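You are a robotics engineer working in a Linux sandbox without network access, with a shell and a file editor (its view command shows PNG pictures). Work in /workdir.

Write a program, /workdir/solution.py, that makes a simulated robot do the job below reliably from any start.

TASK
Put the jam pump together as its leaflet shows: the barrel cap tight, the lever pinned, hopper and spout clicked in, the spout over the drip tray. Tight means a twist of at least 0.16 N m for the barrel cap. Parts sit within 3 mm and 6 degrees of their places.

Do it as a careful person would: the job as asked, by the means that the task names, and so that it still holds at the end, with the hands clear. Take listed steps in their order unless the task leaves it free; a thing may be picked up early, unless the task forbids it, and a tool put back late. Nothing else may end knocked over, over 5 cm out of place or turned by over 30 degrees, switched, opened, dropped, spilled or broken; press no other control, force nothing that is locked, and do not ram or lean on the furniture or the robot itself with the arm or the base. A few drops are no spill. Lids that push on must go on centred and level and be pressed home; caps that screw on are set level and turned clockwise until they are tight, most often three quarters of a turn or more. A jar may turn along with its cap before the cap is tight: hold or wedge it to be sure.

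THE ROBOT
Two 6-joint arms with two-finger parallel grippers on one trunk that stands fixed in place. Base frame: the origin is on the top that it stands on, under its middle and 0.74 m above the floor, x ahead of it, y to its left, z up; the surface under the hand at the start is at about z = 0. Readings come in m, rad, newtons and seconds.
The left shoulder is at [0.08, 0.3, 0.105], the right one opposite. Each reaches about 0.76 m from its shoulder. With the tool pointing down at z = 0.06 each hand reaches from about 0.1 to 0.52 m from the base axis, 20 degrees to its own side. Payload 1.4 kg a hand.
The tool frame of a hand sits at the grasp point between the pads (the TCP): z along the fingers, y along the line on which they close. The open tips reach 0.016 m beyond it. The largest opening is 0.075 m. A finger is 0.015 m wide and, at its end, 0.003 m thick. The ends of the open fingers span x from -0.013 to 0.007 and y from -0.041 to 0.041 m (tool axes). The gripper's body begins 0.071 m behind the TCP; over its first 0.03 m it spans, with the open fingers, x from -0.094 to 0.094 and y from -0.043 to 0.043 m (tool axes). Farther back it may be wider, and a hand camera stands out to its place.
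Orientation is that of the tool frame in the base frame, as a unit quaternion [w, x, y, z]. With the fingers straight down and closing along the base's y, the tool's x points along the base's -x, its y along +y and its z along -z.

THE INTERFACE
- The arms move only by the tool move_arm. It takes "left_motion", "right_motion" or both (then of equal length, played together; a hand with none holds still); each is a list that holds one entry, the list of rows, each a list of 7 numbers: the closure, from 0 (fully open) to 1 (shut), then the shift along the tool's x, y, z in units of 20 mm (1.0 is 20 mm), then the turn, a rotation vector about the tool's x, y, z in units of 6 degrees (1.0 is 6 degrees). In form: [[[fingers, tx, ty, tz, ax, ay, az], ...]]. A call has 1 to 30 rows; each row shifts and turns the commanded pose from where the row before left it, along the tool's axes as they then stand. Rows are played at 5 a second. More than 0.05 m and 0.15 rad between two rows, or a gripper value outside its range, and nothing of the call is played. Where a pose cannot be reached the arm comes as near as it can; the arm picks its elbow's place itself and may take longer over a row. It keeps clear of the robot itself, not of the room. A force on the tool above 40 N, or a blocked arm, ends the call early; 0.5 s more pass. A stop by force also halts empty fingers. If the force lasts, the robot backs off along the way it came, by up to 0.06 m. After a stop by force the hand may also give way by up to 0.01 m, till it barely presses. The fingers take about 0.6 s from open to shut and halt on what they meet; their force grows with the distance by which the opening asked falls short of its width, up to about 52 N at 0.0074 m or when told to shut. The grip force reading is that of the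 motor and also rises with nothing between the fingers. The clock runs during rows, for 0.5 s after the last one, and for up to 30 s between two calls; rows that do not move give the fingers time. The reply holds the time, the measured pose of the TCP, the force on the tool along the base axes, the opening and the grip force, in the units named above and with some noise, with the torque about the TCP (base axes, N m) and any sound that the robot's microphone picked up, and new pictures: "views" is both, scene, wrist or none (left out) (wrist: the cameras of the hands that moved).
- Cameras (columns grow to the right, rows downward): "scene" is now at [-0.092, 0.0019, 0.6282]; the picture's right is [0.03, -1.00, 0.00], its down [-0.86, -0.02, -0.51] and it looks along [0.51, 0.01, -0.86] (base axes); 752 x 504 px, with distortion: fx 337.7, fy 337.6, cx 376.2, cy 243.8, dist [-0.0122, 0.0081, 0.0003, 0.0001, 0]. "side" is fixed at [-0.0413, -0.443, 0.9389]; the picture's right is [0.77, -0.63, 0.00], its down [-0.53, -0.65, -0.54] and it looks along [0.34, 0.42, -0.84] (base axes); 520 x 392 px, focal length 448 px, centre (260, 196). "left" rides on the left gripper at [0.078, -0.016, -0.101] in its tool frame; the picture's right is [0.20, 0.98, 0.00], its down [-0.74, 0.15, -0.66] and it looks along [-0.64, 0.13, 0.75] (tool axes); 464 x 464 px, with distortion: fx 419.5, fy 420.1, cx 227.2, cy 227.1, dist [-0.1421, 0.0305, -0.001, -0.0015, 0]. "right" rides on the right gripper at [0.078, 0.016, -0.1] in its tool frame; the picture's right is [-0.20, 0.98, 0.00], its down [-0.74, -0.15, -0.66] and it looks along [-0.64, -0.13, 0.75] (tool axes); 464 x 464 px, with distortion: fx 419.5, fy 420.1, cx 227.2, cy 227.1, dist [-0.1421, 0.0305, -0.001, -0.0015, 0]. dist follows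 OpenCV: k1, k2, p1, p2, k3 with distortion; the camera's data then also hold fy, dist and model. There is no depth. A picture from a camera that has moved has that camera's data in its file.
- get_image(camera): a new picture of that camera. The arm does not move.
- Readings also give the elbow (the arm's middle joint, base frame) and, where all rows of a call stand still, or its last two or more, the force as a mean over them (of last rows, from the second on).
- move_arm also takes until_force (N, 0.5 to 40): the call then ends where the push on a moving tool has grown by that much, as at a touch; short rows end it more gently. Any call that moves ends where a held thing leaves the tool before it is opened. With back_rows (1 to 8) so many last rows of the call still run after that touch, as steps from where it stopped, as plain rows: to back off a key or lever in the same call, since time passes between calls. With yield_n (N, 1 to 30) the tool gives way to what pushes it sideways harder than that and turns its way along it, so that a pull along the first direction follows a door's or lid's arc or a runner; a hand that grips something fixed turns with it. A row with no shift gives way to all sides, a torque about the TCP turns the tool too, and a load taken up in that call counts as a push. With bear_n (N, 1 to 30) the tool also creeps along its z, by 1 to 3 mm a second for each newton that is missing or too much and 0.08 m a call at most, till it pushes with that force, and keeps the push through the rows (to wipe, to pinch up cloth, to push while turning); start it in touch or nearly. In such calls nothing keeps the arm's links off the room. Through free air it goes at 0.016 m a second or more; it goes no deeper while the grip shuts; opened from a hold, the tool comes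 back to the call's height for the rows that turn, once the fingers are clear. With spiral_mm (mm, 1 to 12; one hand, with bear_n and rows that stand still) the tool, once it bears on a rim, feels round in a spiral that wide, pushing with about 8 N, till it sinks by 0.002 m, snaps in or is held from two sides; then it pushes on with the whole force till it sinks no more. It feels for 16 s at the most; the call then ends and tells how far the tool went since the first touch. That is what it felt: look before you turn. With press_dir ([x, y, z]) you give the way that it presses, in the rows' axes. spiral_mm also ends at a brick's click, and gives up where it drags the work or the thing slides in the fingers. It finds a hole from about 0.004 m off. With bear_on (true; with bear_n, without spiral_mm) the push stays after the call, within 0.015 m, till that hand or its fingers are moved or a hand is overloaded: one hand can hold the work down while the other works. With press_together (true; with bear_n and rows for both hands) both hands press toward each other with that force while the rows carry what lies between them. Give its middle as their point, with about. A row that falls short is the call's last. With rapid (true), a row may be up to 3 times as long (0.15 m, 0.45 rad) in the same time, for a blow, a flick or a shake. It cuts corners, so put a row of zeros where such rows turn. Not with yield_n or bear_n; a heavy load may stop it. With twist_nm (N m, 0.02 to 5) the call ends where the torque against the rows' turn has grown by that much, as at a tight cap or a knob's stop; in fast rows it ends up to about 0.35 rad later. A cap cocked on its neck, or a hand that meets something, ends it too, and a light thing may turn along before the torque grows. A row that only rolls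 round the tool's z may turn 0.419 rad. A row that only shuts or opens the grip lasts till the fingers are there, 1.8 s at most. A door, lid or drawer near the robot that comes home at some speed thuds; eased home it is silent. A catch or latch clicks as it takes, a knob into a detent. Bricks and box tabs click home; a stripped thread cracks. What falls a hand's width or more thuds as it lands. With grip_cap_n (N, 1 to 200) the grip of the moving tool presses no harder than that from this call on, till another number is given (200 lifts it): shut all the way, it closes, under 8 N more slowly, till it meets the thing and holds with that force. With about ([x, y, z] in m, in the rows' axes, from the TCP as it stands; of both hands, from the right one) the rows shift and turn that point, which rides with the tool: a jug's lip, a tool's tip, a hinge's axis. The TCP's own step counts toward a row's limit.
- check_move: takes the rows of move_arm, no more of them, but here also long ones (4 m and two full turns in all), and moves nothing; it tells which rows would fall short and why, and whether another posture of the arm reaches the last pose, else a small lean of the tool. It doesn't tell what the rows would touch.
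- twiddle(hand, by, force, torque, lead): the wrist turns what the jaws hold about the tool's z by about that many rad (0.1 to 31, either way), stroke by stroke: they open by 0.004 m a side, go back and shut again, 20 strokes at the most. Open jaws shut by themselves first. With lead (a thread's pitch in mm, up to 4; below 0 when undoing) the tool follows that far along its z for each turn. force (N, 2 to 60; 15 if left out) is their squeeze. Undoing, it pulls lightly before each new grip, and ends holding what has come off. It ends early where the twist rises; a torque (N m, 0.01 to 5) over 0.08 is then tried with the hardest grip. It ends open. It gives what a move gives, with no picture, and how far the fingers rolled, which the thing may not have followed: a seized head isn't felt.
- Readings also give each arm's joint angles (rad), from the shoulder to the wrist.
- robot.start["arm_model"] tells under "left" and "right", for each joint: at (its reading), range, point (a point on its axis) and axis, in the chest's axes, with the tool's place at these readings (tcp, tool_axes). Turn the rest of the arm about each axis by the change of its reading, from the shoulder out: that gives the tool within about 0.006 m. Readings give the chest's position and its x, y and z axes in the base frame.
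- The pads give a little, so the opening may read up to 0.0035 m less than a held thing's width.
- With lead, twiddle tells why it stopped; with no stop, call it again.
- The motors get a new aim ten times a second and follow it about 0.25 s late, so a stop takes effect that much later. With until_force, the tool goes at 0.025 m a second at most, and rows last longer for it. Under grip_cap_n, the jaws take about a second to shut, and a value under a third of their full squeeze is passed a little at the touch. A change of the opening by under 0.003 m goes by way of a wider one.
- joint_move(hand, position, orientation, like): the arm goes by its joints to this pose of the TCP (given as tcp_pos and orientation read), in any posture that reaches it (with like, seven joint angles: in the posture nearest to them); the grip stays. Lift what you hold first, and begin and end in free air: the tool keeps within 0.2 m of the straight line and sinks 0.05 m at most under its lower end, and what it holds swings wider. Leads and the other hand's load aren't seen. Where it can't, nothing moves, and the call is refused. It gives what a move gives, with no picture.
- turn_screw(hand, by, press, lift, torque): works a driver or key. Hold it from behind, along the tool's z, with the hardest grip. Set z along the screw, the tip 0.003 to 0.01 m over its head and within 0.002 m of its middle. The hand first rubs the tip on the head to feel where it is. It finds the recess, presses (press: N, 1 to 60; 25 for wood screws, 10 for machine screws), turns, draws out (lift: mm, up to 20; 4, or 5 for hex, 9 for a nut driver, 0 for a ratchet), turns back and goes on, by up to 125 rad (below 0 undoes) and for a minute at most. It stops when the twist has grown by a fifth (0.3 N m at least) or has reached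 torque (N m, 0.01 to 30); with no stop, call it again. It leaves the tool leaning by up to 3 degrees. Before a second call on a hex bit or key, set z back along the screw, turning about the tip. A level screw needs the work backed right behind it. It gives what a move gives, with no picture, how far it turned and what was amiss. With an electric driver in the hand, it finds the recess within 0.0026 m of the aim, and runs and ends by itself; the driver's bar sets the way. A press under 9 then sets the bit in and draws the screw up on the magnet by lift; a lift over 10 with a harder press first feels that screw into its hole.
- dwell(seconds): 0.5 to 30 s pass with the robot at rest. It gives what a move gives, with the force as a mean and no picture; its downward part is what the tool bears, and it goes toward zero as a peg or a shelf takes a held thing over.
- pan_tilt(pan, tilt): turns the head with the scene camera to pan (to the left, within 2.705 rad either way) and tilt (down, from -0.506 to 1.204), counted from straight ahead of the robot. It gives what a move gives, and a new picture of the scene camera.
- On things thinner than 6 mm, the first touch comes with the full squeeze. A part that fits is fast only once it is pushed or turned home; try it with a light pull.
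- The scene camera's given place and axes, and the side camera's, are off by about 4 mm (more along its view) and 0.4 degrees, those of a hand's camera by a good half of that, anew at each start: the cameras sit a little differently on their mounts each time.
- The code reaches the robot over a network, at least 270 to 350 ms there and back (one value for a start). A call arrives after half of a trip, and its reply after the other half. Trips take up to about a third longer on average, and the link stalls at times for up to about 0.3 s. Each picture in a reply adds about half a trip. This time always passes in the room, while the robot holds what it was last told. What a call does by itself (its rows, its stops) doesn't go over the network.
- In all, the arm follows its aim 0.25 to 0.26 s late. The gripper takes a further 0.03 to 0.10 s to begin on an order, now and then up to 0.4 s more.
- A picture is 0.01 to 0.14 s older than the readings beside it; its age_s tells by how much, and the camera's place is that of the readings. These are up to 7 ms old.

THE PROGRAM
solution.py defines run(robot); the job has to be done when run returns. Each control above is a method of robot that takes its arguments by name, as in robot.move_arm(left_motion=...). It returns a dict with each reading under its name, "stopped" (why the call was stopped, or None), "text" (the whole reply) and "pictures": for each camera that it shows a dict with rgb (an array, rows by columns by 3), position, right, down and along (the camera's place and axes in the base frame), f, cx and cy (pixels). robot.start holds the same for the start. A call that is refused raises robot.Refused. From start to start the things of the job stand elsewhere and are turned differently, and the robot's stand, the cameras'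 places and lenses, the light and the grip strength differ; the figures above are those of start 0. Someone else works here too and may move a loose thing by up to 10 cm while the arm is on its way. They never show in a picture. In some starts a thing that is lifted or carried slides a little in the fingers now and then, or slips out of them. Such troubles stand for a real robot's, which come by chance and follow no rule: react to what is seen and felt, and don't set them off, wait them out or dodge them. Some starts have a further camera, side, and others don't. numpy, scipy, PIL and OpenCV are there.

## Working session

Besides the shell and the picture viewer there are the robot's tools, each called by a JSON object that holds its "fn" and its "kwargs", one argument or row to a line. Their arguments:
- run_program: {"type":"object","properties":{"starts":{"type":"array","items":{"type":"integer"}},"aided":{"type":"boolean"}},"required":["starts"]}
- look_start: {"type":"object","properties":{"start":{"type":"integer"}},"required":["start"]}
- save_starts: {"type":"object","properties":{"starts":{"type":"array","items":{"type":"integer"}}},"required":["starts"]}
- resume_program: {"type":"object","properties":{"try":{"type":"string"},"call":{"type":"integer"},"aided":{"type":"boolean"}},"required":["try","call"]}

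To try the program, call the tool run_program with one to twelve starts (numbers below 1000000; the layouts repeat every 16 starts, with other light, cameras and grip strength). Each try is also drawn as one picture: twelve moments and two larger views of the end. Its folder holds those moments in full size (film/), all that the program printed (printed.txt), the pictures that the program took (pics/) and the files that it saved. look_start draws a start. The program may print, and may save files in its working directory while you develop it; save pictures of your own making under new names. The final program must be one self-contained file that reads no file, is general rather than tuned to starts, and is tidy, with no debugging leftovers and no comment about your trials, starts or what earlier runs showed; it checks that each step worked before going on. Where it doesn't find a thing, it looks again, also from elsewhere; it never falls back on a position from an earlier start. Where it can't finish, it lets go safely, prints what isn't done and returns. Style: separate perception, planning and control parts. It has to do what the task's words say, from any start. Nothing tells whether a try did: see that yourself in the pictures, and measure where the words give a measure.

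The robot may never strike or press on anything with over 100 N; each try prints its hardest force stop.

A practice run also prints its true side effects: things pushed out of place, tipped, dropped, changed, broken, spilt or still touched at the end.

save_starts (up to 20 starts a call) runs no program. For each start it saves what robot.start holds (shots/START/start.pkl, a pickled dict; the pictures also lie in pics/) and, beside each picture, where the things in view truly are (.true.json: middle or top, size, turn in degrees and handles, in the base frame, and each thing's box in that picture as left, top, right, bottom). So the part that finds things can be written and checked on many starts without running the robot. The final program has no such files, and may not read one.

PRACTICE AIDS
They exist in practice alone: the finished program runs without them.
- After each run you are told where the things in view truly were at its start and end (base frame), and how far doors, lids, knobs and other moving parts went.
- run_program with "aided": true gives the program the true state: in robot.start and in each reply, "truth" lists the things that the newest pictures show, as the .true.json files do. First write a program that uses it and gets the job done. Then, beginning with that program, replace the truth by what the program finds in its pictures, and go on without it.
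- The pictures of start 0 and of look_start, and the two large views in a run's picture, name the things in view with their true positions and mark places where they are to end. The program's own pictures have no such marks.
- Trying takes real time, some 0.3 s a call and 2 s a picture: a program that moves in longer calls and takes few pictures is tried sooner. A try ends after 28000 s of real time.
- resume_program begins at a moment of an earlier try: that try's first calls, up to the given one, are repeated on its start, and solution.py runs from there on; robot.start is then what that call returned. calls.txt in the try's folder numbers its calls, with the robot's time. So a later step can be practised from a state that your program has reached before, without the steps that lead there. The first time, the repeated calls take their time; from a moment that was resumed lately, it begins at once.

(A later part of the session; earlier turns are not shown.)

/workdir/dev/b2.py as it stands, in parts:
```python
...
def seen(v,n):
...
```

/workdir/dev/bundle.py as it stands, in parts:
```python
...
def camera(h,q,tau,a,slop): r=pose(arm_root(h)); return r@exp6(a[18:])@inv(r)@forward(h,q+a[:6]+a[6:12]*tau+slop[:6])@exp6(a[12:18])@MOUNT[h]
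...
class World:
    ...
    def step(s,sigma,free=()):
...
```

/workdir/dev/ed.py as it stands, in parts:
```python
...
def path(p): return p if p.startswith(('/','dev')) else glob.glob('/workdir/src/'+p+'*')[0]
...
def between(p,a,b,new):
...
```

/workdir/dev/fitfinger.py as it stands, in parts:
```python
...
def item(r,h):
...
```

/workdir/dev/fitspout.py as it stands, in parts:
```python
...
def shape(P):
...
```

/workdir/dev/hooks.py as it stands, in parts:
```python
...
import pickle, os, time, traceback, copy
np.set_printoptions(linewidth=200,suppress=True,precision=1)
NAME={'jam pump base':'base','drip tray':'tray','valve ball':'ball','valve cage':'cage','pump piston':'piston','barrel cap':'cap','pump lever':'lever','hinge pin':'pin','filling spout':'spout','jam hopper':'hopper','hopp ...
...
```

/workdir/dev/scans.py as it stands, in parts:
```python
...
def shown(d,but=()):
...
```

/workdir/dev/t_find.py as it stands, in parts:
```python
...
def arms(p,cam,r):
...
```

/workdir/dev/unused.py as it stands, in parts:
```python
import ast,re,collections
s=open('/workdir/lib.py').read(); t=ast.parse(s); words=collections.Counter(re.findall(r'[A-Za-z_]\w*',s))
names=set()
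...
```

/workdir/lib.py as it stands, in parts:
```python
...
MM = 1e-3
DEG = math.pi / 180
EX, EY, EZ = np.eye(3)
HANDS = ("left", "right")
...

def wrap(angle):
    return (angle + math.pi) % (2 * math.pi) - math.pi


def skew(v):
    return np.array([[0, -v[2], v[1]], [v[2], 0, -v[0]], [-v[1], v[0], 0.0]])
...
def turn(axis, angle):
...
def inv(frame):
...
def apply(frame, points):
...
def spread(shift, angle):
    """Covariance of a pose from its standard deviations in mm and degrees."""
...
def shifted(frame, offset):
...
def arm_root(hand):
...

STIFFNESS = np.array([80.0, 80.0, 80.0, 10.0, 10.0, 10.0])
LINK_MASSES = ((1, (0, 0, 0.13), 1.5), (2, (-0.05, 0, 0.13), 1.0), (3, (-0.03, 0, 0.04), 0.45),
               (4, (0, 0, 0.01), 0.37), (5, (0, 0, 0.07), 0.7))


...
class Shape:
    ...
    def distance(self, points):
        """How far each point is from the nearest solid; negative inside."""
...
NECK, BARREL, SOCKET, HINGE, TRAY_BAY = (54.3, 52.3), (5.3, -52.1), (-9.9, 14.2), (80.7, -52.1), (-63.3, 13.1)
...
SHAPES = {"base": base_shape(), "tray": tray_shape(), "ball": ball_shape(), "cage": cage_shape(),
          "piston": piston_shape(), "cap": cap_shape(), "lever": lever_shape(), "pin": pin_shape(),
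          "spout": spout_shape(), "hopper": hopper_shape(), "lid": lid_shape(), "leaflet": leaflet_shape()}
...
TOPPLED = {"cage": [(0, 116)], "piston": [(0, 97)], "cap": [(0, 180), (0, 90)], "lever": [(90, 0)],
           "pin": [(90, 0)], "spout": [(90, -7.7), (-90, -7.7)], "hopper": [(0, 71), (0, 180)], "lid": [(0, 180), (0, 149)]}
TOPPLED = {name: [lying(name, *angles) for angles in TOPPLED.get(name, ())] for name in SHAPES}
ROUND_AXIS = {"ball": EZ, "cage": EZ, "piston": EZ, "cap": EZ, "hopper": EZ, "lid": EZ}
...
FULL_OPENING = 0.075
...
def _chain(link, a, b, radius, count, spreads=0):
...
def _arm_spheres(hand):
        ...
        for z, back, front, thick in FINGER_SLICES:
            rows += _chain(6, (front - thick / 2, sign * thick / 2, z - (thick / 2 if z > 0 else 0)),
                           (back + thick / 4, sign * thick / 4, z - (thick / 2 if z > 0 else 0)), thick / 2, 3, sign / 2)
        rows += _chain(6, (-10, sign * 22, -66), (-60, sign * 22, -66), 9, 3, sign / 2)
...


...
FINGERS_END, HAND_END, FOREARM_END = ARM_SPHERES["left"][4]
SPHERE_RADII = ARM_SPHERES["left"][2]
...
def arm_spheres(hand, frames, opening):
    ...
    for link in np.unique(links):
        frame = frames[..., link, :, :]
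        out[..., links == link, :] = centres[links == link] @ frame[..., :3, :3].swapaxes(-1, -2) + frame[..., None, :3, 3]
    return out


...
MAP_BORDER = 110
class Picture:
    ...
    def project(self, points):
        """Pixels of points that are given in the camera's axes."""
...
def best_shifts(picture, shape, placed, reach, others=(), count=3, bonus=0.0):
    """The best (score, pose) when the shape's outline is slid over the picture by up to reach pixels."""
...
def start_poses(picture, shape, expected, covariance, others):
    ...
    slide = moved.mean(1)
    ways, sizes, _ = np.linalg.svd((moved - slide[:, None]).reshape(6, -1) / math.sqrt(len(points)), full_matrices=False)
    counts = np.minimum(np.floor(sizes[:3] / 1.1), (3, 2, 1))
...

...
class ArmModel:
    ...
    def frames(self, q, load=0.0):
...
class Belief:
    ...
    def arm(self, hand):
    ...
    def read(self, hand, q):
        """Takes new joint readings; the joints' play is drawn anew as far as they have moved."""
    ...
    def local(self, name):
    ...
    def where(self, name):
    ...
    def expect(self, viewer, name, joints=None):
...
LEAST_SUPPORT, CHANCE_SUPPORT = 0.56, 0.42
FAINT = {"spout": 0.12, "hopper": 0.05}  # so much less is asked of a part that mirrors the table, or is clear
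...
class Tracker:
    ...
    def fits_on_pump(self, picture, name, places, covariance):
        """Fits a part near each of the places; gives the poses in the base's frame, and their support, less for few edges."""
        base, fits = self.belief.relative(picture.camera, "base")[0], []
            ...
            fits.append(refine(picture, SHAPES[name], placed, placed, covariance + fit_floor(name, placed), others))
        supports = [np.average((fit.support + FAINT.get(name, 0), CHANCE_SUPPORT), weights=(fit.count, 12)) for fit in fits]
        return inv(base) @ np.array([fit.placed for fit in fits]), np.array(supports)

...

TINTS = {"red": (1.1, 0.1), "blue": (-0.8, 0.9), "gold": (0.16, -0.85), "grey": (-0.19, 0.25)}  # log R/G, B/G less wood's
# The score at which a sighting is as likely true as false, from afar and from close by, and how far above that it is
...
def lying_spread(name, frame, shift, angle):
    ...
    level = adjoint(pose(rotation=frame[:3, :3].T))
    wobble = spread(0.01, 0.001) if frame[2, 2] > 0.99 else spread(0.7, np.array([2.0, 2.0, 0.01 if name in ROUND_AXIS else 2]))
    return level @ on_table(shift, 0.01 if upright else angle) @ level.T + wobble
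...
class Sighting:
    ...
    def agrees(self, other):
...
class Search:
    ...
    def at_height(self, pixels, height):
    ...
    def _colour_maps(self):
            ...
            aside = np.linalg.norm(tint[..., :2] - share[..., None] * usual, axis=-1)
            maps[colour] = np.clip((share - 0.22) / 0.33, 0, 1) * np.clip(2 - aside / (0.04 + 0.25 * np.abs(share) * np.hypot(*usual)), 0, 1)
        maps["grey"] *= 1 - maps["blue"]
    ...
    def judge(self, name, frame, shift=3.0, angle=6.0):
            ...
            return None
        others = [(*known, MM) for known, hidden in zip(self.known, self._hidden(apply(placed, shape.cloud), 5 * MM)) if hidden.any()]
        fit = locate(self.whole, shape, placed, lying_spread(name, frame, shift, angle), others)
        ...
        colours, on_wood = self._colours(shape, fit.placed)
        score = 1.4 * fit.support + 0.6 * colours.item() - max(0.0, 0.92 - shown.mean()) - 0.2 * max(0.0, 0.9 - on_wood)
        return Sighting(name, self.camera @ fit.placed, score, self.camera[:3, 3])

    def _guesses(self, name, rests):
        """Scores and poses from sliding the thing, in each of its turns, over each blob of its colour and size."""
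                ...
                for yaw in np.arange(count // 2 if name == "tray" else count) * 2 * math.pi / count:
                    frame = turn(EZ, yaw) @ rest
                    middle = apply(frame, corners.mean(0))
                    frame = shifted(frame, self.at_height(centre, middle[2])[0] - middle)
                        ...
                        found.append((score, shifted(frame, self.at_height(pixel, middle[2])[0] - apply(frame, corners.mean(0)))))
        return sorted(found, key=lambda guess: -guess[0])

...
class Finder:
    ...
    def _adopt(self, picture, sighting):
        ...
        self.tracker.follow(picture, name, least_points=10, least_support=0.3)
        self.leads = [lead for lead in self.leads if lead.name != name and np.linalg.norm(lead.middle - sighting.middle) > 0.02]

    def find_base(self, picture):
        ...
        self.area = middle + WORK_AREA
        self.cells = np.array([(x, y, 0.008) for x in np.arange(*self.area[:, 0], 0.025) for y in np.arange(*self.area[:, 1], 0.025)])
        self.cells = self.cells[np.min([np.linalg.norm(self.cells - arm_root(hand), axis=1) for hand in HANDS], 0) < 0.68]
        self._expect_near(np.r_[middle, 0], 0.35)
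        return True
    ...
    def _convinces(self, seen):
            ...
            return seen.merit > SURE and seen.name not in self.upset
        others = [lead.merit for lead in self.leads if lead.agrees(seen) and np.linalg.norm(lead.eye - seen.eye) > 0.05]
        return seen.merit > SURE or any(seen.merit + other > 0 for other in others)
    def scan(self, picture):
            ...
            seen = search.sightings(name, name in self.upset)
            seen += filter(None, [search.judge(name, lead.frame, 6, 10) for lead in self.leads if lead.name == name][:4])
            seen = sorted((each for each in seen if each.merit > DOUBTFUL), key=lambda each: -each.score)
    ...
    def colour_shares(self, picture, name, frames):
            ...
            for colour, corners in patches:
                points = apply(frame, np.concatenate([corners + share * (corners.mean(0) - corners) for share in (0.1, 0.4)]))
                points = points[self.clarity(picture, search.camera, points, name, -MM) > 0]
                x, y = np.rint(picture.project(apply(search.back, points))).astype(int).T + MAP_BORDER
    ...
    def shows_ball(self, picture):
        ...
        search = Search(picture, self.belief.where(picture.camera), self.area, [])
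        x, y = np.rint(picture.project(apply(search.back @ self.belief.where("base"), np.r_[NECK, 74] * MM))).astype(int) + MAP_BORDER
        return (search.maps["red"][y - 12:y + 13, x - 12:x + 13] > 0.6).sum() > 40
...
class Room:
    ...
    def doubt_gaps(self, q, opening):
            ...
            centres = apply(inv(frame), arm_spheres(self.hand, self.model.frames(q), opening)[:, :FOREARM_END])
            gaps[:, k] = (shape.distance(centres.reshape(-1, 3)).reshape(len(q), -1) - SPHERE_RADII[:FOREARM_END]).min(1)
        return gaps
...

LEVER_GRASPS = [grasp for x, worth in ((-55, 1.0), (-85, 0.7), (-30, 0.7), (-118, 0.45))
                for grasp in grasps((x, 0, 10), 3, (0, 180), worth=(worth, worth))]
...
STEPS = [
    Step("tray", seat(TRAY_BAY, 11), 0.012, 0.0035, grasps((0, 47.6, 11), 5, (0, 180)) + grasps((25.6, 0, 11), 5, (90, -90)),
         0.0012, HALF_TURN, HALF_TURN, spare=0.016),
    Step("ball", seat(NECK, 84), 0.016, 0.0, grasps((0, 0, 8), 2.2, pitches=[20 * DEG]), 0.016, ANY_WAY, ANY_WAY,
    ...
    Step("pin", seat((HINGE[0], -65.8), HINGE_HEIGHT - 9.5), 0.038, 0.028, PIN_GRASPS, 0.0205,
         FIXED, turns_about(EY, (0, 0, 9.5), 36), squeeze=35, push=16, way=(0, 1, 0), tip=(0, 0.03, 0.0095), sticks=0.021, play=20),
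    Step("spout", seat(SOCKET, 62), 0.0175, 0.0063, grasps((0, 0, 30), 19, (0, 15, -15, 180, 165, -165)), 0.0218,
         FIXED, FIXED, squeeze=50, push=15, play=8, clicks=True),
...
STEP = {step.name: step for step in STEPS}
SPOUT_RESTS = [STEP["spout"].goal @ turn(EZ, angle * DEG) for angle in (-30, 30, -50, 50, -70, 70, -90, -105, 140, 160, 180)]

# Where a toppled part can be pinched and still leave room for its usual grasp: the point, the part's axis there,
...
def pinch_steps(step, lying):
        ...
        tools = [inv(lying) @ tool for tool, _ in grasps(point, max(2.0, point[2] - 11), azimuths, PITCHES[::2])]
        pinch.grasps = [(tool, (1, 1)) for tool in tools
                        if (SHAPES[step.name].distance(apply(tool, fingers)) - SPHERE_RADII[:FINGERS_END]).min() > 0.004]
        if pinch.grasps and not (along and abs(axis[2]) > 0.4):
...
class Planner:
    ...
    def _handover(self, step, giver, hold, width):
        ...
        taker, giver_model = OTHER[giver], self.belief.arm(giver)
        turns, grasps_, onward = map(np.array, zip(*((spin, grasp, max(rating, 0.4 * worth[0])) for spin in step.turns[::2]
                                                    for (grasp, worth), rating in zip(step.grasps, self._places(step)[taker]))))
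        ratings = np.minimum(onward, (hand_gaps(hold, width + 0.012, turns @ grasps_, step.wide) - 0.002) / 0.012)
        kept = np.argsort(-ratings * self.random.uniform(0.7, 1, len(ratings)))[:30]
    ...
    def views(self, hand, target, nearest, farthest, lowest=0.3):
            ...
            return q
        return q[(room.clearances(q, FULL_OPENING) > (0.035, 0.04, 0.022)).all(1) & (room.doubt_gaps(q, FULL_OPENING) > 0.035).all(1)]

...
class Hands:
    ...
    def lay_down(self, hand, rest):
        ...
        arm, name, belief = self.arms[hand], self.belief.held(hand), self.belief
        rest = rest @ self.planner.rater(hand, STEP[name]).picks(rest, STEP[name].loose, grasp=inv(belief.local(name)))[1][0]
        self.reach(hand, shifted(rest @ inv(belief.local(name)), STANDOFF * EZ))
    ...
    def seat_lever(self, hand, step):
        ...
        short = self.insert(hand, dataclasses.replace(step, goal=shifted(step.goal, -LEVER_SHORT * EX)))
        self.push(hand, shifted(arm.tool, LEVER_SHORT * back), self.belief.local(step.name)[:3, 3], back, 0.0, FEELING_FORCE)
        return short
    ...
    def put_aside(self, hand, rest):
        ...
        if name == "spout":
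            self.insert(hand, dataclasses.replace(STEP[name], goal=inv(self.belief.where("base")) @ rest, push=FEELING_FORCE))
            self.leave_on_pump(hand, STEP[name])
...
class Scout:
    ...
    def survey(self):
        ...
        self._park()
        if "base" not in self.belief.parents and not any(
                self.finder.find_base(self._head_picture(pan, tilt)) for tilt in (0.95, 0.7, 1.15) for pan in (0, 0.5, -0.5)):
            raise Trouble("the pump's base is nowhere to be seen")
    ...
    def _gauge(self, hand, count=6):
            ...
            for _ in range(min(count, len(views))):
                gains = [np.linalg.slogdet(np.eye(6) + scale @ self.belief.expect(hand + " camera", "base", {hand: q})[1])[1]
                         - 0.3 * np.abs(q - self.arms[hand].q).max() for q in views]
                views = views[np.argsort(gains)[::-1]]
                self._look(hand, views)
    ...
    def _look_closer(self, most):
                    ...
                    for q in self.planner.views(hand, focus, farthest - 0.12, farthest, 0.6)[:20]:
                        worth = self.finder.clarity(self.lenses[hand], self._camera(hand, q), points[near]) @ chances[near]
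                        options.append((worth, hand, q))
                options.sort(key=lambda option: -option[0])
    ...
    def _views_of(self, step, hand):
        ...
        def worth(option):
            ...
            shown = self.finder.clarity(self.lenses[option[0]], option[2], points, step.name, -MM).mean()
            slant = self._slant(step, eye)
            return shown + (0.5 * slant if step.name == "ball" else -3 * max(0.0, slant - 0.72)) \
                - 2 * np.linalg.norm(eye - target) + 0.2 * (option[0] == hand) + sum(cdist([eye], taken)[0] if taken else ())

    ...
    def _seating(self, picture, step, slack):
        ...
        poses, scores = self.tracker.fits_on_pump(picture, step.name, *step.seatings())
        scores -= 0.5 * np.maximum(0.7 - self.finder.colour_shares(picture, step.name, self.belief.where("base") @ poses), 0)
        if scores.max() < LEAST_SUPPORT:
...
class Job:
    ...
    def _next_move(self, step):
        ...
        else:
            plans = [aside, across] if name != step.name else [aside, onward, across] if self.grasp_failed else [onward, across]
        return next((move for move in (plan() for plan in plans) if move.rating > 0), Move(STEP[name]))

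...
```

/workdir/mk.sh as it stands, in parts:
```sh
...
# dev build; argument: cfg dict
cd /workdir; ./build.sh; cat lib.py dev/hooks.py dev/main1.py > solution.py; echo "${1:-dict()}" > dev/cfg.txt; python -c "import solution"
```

```bash
cd /workdir && cat > tmp/e.py <<'EOF'
import sys; sys.path.insert(0,'/workdir')
from dev.ed import *
sub('10_','''def wrap(angle):
    return (angle + math.pi) % (2 * math.pi) - math.pi


''','')
sub('10_','''


STIFFNESS''','''

STIFFNESS''')
sub('dev/hooks.py','''np.set_printoptions''','''def wrap(angle): return (angle + math.pi) % (2 * math.pi) - math.pi
np.set_printoptions''')
sub('22_','''           "pin": [(90, 0)], "spout": [(90, -7.7), (-90, -7.7)], "hopper": [(0, 71), (0, 180)], "lid": [(0, 180), (0, 149)]}''',
'''           "pin": [(90, 0)], "spout": [(90, -7.7), (-90, -7.7)], "hopper": [(0, 71), (0, 180)],
           "lid": [(0, 180), (0, 149)]}''')
sub('24_','''            rows += _chain(6, (front - thick / 2, sign * thick / 2, z - (thick / 2 if z > 0 else 0)),
                           (back + thick / 4, sign * thick / 4, z - (thick / 2 if z > 0 else 0)), thick / 2, 3, sign / 2)''',
'''            depth = z - thick / 2 if z > 0 else z
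            rows += _chain(6, (front - thick / 2, sign * thick / 2, depth), (back + thick / 4, sign * thick / 4, depth),
                           thick / 2, 3, sign / 2)''')
sub('24_','''        frame = frames[..., link, :, :]
        out[..., links == link, :] = centres[links == link] @ frame[..., :3, :3].swapaxes(-1, -2) + frame[..., None, :3, 3]''',
'''        frame, own = frames[..., link, :, :], links == link
        out[..., own, :] = centres[own] @ frame[..., :3, :3].swapaxes(-1, -2) + frame[..., None, :3, 3]''')
sub('30_','''    ways, sizes, _ = np.linalg.svd((moved - slide[:, None]).reshape(6, -1) / math.sqrt(len(points)), full_matrices=False)''',
'''    warp = (moved - slide[:, None]).reshape(6, -1) / math.sqrt(len(points))
    ways, sizes, _ = np.linalg.svd(warp, full_matrices=False)''')
sub('34_','''        """Fits a part near each of the places; gives the poses in the base's frame, and their support, less for few edges."""''',
'''        """Fits a part near each place; gives the poses in the base's frame and their support, less for few edges."""''')
sub('34_','''        supports = [np.average((fit.support + FAINT.get(name, 0), CHANCE_SUPPORT), weights=(fit.count, 12)) for fit in fits]''',
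'''        supports = [np.average((fit.support + FAINT.get(name, 0), CHANCE_SUPPORT), weights=(fit.count, 12))
                    for fit in fits]''')
sub('36_','''TINTS = {"red": (1.1, 0.1), "blue": (-0.8, 0.9), "gold": (0.16, -0.85), "grey": (-0.19, 0.25)}  # log R/G, B/G less wood's''',
'''# The logarithms of red over green and of blue over green, less those of the table's wood.
TINTS = {"red": (1.1, 0.1), "blue": (-0.8, 0.9), "gold": (0.16, -0.85), "grey": (-0.19, 0.25)}''')
sub('36_','''    wobble = spread(0.01, 0.001) if frame[2, 2] > 0.99 else spread(0.7, np.array([2.0, 2.0, 0.01 if name in ROUND_AXIS else 2]))''',
'''    rocking = spread(0.7, np.array([2.0, 2.0, 0.01 if name in ROUND_AXIS else 2.0]))
    wobble = spread(0.01, 0.001) if frame[2, 2] > 0.99 else rocking''')
sub('36_','''            maps[colour] = np.clip((share - 0.22) / 0.33, 0, 1) * np.clip(2 - aside / (0.04 + 0.25 * np.abs(share) * np.hypot(*usual)), 0, 1)''',
'''            allowed = 0.04 + 0.25 * np.abs(share) * np.hypot(*usual)
            maps[colour] = np.clip((share - 0.22) / 0.33, 0, 1) * np.clip(2 - aside / allowed, 0, 1)''')
sub('36_','''        others = [(*known, MM) for known, hidden in zip(self.known, self._hidden(apply(placed, shape.cloud), 5 * MM)) if hidden.any()]''',
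'''        hidden = self._hidden(apply(placed, shape.cloud), 5 * MM)
        others = [(*known, MM) for known, points in zip(self.known, hidden) if points.any()]''')
sub('36_','''        score = 1.4 * fit.support + 0.6 * colours.item() - max(0.0, 0.92 - shown.mean()) - 0.2 * max(0.0, 0.9 - on_wood)
        return Sighting(name, self.camera @ fit.placed, score, self.camera[:3, 3])''','''        score = 1.4 * fit.support + 0.6 * colours.item() - max(0.0, 0.92 - shown.mean()) - 0.2 * max(0.0, 0.9 - on_wood)
        return Sighting(name, self.camera @ fit.placed, score, self.camera[:3, 3])''')
between('36_','''                    frame = turn(EZ, yaw) @ rest
''','''        return sorted(found, key''','''                    frame = self._moved_to(turn(EZ, yaw) @ rest, corners.mean(0), centre)
                    placed = self.back @ frame
                    bonus, _ = self._colours(shape, placed, reach)
                    for score, best in best_shifts(self.picture, shape, placed, reach, count=1, bonus=bonus):
                        pixel = self.picture.project(apply(best, corners.mean(0)))
                        found.append((score, self._moved_to(frame, corners.mean(0), pixel)))
''')
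sub('36_','''    def _guesses(self, name, rests):''','''    def _moved_to(self, frame, point, pixel):
        """The frame slid over the table till a point of it shows at the pixel."""
        point = apply(frame, point)
        return shifted(frame, self.at_height(pixel, point[2])[0] - point)

    def _guesses(self, name, rests):''')
sub('36_','''        self.leads = [lead for lead in self.leads if lead.name != name and np.linalg.norm(lead.middle - sighting.middle) > 0.02]''',
'''        self.leads = [lead for lead in self.leads
                      if lead.name != name and np.linalg.norm(lead.middle - sighting.middle) > 0.02]''')
between('36_','''        self.cells = np.array([(x, y, 0.008)''','''        self._expect_near(np.r_[middle''','''        cells = np.array(list(itertools.product(*(np.arange(*ends, 0.025) for ends in self.area.T), [0.008])))
        self.cells = cells[cdist(cells, [arm_root(hand) for hand in HANDS]).min(1) < 0.68]
''')
sub('36_','''        others = [lead.merit for lead in self.leads if lead.agrees(seen) and np.linalg.norm(lead.eye - seen.eye) > 0.05]''',
'''        others = [lead.merit for lead in self.leads if lead.agrees(seen) and np.linalg.norm(lead.eye - seen.eye) > 0.05]''')
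sub('36_','''            seen += filter(None, [search.judge(name, lead.frame, 6, 10) for lead in self.leads if lead.name == name][:4])''',
'''            leads = [lead for lead in self.leads if lead.name == name]
            seen += filter(None, (search.judge(name, lead.frame, 6, 10) for lead in leads[:4]))''')
sub('36_','''                points = apply(frame, np.concatenate([corners + share * (corners.mean(0) - corners) for share in (0.1, 0.4)]))
''','''                inward = corners.mean(0) - corners
                points = apply(frame, np.r_[corners + 0.1 * inward, corners + 0.4 * inward])
''')
sub('36_','''        x, y = np.rint(picture.project(apply(search.back @ self.belief.where("base"), np.r_[NECK, 74] * MM))).astype(int) + MAP_BORDER''',
'''        top = apply(search.back @ self.belief.where("base"), np.r_[NECK, 74] * MM)
        x, y = np.rint(picture.project(top)).astype(int) + MAP_BORDER''')
sub('40_','''            gaps[:, k] = (shape.distance(centres.reshape(-1, 3)).reshape(len(q), -1) - SPHERE_RADII[:FOREARM_END]).min(1)''',
'''            distances = shape.distance(centres.reshape(-1, 3)).reshape(len(q), -1)
            gaps[:, k] = (distances - SPHERE_RADII[:FOREARM_END]).min(1)''')
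sub('42_','''    Step("tray", seat(TRAY_BAY, 11), 0.012, 0.0035, grasps((0, 47.6, 11), 5, (0, 180)) + grasps((25.6, 0, 11), 5, (90, -90)),
         0.0012, HALF_TURN, HALF_TURN, spare=0.016),''','''    Step("tray", seat(TRAY_BAY, 11), 0.012, 0.0035, TRAY_GRASPS, 0.0012, HALF_TURN, HALF_TURN, spare=0.016),''')
sub('42_','''LEVER_GRASPS = [''','''TRAY_GRASPS = grasps((0, 47.6, 11), 5, (0, 180)) + grasps((25.6, 0, 11), 5, (90, -90))
LEVER_GRASPS = [''')
sub('42_','''         FIXED, turns_about(EY, (0, 0, 9.5), 36), squeeze=35, push=16, way=(0, 1, 0), tip=(0, 0.03, 0.0095), sticks=0.021, play=20),''',
'''         FIXED, turns_about(EY, (0, 0, 9.5), 36), squeeze=35, push=16, way=(0, 1, 0), tip=(0, 0.03, 0.0095),
         sticks=0.021, play=20),''')
sub('42_','''SPOUT_RESTS = [STEP["spout"].goal @ turn(EZ, angle * DEG) for angle in (-30, 30, -50, 50, -70, 70, -90, -105, 140, 160, 180)]''',
'''SPOUT_RESTS = [STEP["spout"].goal @ turn(EZ, angle * DEG)
               for angle in (-30, 30, -50, 50, -70, 70, -90, -105, 140, 160, 180)]''')
sub('42_','''        pinch.grasps = [(tool, (1, 1)) for tool in tools
                        if (SHAPES[step.name].distance(apply(tool, fingers)) - SPHERE_RADII[:FINGERS_END]).min() > 0.004]''',
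'''        gaps = [(SHAPES[step.name].distance(apply(tool, fingers)) - SPHERE_RADII[:FINGERS_END]).min() for tool in tools]
        pinch.grasps = [(tool, (1, 1)) for tool, room in zip(tools, gaps) if room > 0.004]''')
between('44_','''        turns, grasps_, onward = map(''','''        ratings = np.minimum(onward, (hand_gaps''','''        placing = self._places(step)[taker]
        takes = [(spin, grasp, max(rating, 0.4 * worth[0])) for spin in step.turns[::2]
                 for (grasp, worth), rating in zip(step.grasps, placing)]
        turns, grasps_, onward = map(np.array, zip(*takes))
''')
sub('44_','''        return q[(room.clearances(q, FULL_OPENING) > (0.035, 0.04, 0.022)).all(1) & (room.doubt_gaps(q, FULL_OPENING) > 0.035).all(1)]''',
'''        clear = (room.clearances(q, FULL_OPENING) > (0.035, 0.04, 0.022)).all(1)
        return q[clear & (room.doubt_gaps(q, FULL_OPENING) > 0.035).all(1)]''')
sub('60_','''        rest = rest @ self.planner.rater(hand, STEP[name]).picks(rest, STEP[name].loose, grasp=inv(belief.local(name)))[1][0]''',
'''        _, turns = self.planner.rater(hand, STEP[name]).picks(rest, STEP[name].loose, grasp=inv(belief.local(name)))
        rest = rest @ turns[0]''')
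sub('60_','''        self.push(hand, shifted(arm.tool, LEVER_SHORT * back), self.belief.local(step.name)[:3, 3], back, 0.0, FEELING_FORCE)''',
'''        hinge = self.belief.local(step.name)[:3, 3]
        self.push(hand, shifted(arm.tool, LEVER_SHORT * back), hinge, back, 0.0, FEELING_FORCE)''')
sub('60_','''            self.insert(hand, dataclasses.replace(STEP[name], goal=inv(self.belief.where("base")) @ rest, push=FEELING_FORCE))''',
'''            goal = inv(self.belief.where("base")) @ rest
            self.insert(hand, dataclasses.replace(STEP[name], goal=goal, push=FEELING_FORCE))''')
sub('60_','''        if "base" not in self.belief.parents and not any(
                self.finder.find_base(self._head_picture(pan, tilt)) for tilt in (0.95, 0.7, 1.15) for pan in (0, 0.5, -0.5)):''',
'''        pictures = (self._head_picture(pan, tilt) for tilt in (0.95, 0.7, 1.15) for pan in (0, 0.5, -0.5))
        if "base" not in self.belief.parents and not any(map(self.finder.find_base, pictures)):''')
between('60_','''                gains = [np.linalg.slogdet''','''                views = views[np.argsort(gains)''','''                doubts = [self.belief.expect(hand + " camera", "base", {hand: q})[1] for q in views]
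                gains = np.linalg.slogdet(np.eye(6) + scale @ doubts)[1] - 0.3 * np.abs(views - self.arms[hand].q).max(1)
''')
sub('60_','''                        worth = self.finder.clarity(self.lenses[hand], self._camera(hand, q), points[near]) @ chances[near]
                        options.append((worth, hand, q))''','''                        clarity = self.finder.clarity(self.lenses[hand], self._camera(hand, q), points[near])
                        options.append((clarity @ chances[near], hand, q))''')
sub('60_','''            slant = self._slant(step, eye)
            return shown + (0.5 * slant if step.name == "ball" else -3 * max(0.0, slant - 0.72)) \\
                - 2 * np.linalg.norm(eye - target) + 0.2 * (option[0] == hand) + sum(cdist([eye], taken)[0] if taken else ())''',
'''            slant, novelty = self._slant(step, eye), sum(np.linalg.norm(eye - other) for other in taken)
            return shown + novelty + 0.2 * (option[0] == hand) - 2 * np.linalg.norm(eye - target) \\
                + (0.5 * slant if step.name == "ball" else -3 * max(0.0, slant - 0.72))''')
sub('60_','''        scores -= 0.5 * np.maximum(0.7 - self.finder.colour_shares(picture, step.name, self.belief.where("base") @ poses), 0)''',
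'''        colours = self.finder.colour_shares(picture, step.name, self.belief.where("base") @ poses)
        scores -= 0.5 * np.maximum(0.7 - colours, 0)''')
sub('60_','''        else:
            plans = [aside, across] if name != step.name else [aside, onward, across] if self.grasp_failed else [onward, across]''',
'''        elif name != step.name:
            plans = [aside, across]
        else:
            plans = [aside, onward, across] if self.grasp_failed else [onward, across]''')
EOF
python tmp/e.py && cat > build.sh <<'EOF'
#!/bin/bash
cd /workdir; python - <<'P'
import glob
parts=[open(f).read().strip('\n') for f in sorted(glob.glob('src/[0-9]*.py'))]
open('lib.py','w').write(parts[0]+'\n\n'+'\n\n\n'.join(parts[1:])+'\n')
P
EOF
./mk.sh; awk 'length>120 {print FILENAME": "FNR": "length}' src/*.py; python dev/unused.py; grep -n "wrap" dev/*.py | grep -v hooks | cut -c1-80 | head
```

```text
src/60_job.py: 389: 121
once: []
dev/exp_cap.py:28:                d=-wrap(yaw_of(capframe())-y0); total+=d; z[0]
dev/exp_cap.py:37:            arm.bear(capframe()@inv(sits),point,-2*EZ,-T*EZ); 
dev/snap.py:8:@S.wrapm(S.Arm,'look')
dev/t_find.py:7:    a=0 if n in ROUND_AXIS else abs(wrap((yaw_of(F)-yaw_of(T))*(
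dev/t_part.py:16:                v=np.r_[off,wrap(yaw_of(S.truepose(t))-yaw_of(B
```

```bash
cd /workdir && cat > tmp/e.py <<'EOF'
import sys; sys.path.insert(0,'/workdir')
from dev.ed import *
between('60_','''                doubts = [self.belief.expect''','''                views = views[np.argsort(gains)''','''                spreads = [self.belief.expect(hand + " camera", "base", {hand: q})[1] for q in views]
                travel = np.abs(views - self.arms[hand].q).max(1)
                gains = np.linalg.slogdet(np.eye(6) + scale @ spreads)[1] - 0.3 * travel
''')
EOF
python tmp/e.py; ./mk.sh; python - <<'EOF'
import numpy as np
print((np.eye(6)@[np.eye(6)]*3 if False else (np.eye(6)@([np.eye(6)]*3)).shape))
EOF
cat dev/main1.py; rm -rf src_021; cp -r src src_021; df -h /workdir | tail -1; du -sh runs
```

```text
(3, 6, 6)
class Halt(Exception): pass
def run(robot):
    cfg=DEV['cfg']=eval(open('/workdir/dev/cfg.txt').read()); ck=cfg.get('ck') and pickle.load(open('/workdir/runs/%s/ck_%s.pkl'%cfg['ck'],'rb'))
    rec=DEV['rec']=Rec(robot,ck[0] if ck else 0); DEV['r']=robot.start; J=Job(rec)
    if ck: restore(J,ck); J.scout.wake=lambda:None; J.scout.survey=lambda:True
    persist=J._persist
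    def p(action):
        if isinstance(action,functools.partial):
            name=J.to_do[0].name; checkpoint(J,name)
            if name=='tray':
                for n in J.belief.things(): log('   belief',n,terr(n,J.belief.where(n)))
                log('   clutter',[(tuple((F[:2,3]*1000).round()),tuple((sh.bounds[1]*(2000,2000,1000)).round())) for sh,F in J.planner.clutter].__repr__().replace('np.float64','').replace('.0',''))
            if cfg.get('stop')==name: raise Halt
            if cfg.get('before'): exec(open('/workdir/dev/'+cfg['before']).read(),globals()); before(J,name)
            log('STEP',name)
        persist(action)
    J._persist=p
    try: J.run(); log('END',[st.name for st in J.to_do],[truemis(st) for st in STEPS])
    except Halt: pass
    except Exception: log(traceback.format_exc()); print('CRASH')
/dev/vda        252G  6.6G   75G   9% /
5.0G	runs
```

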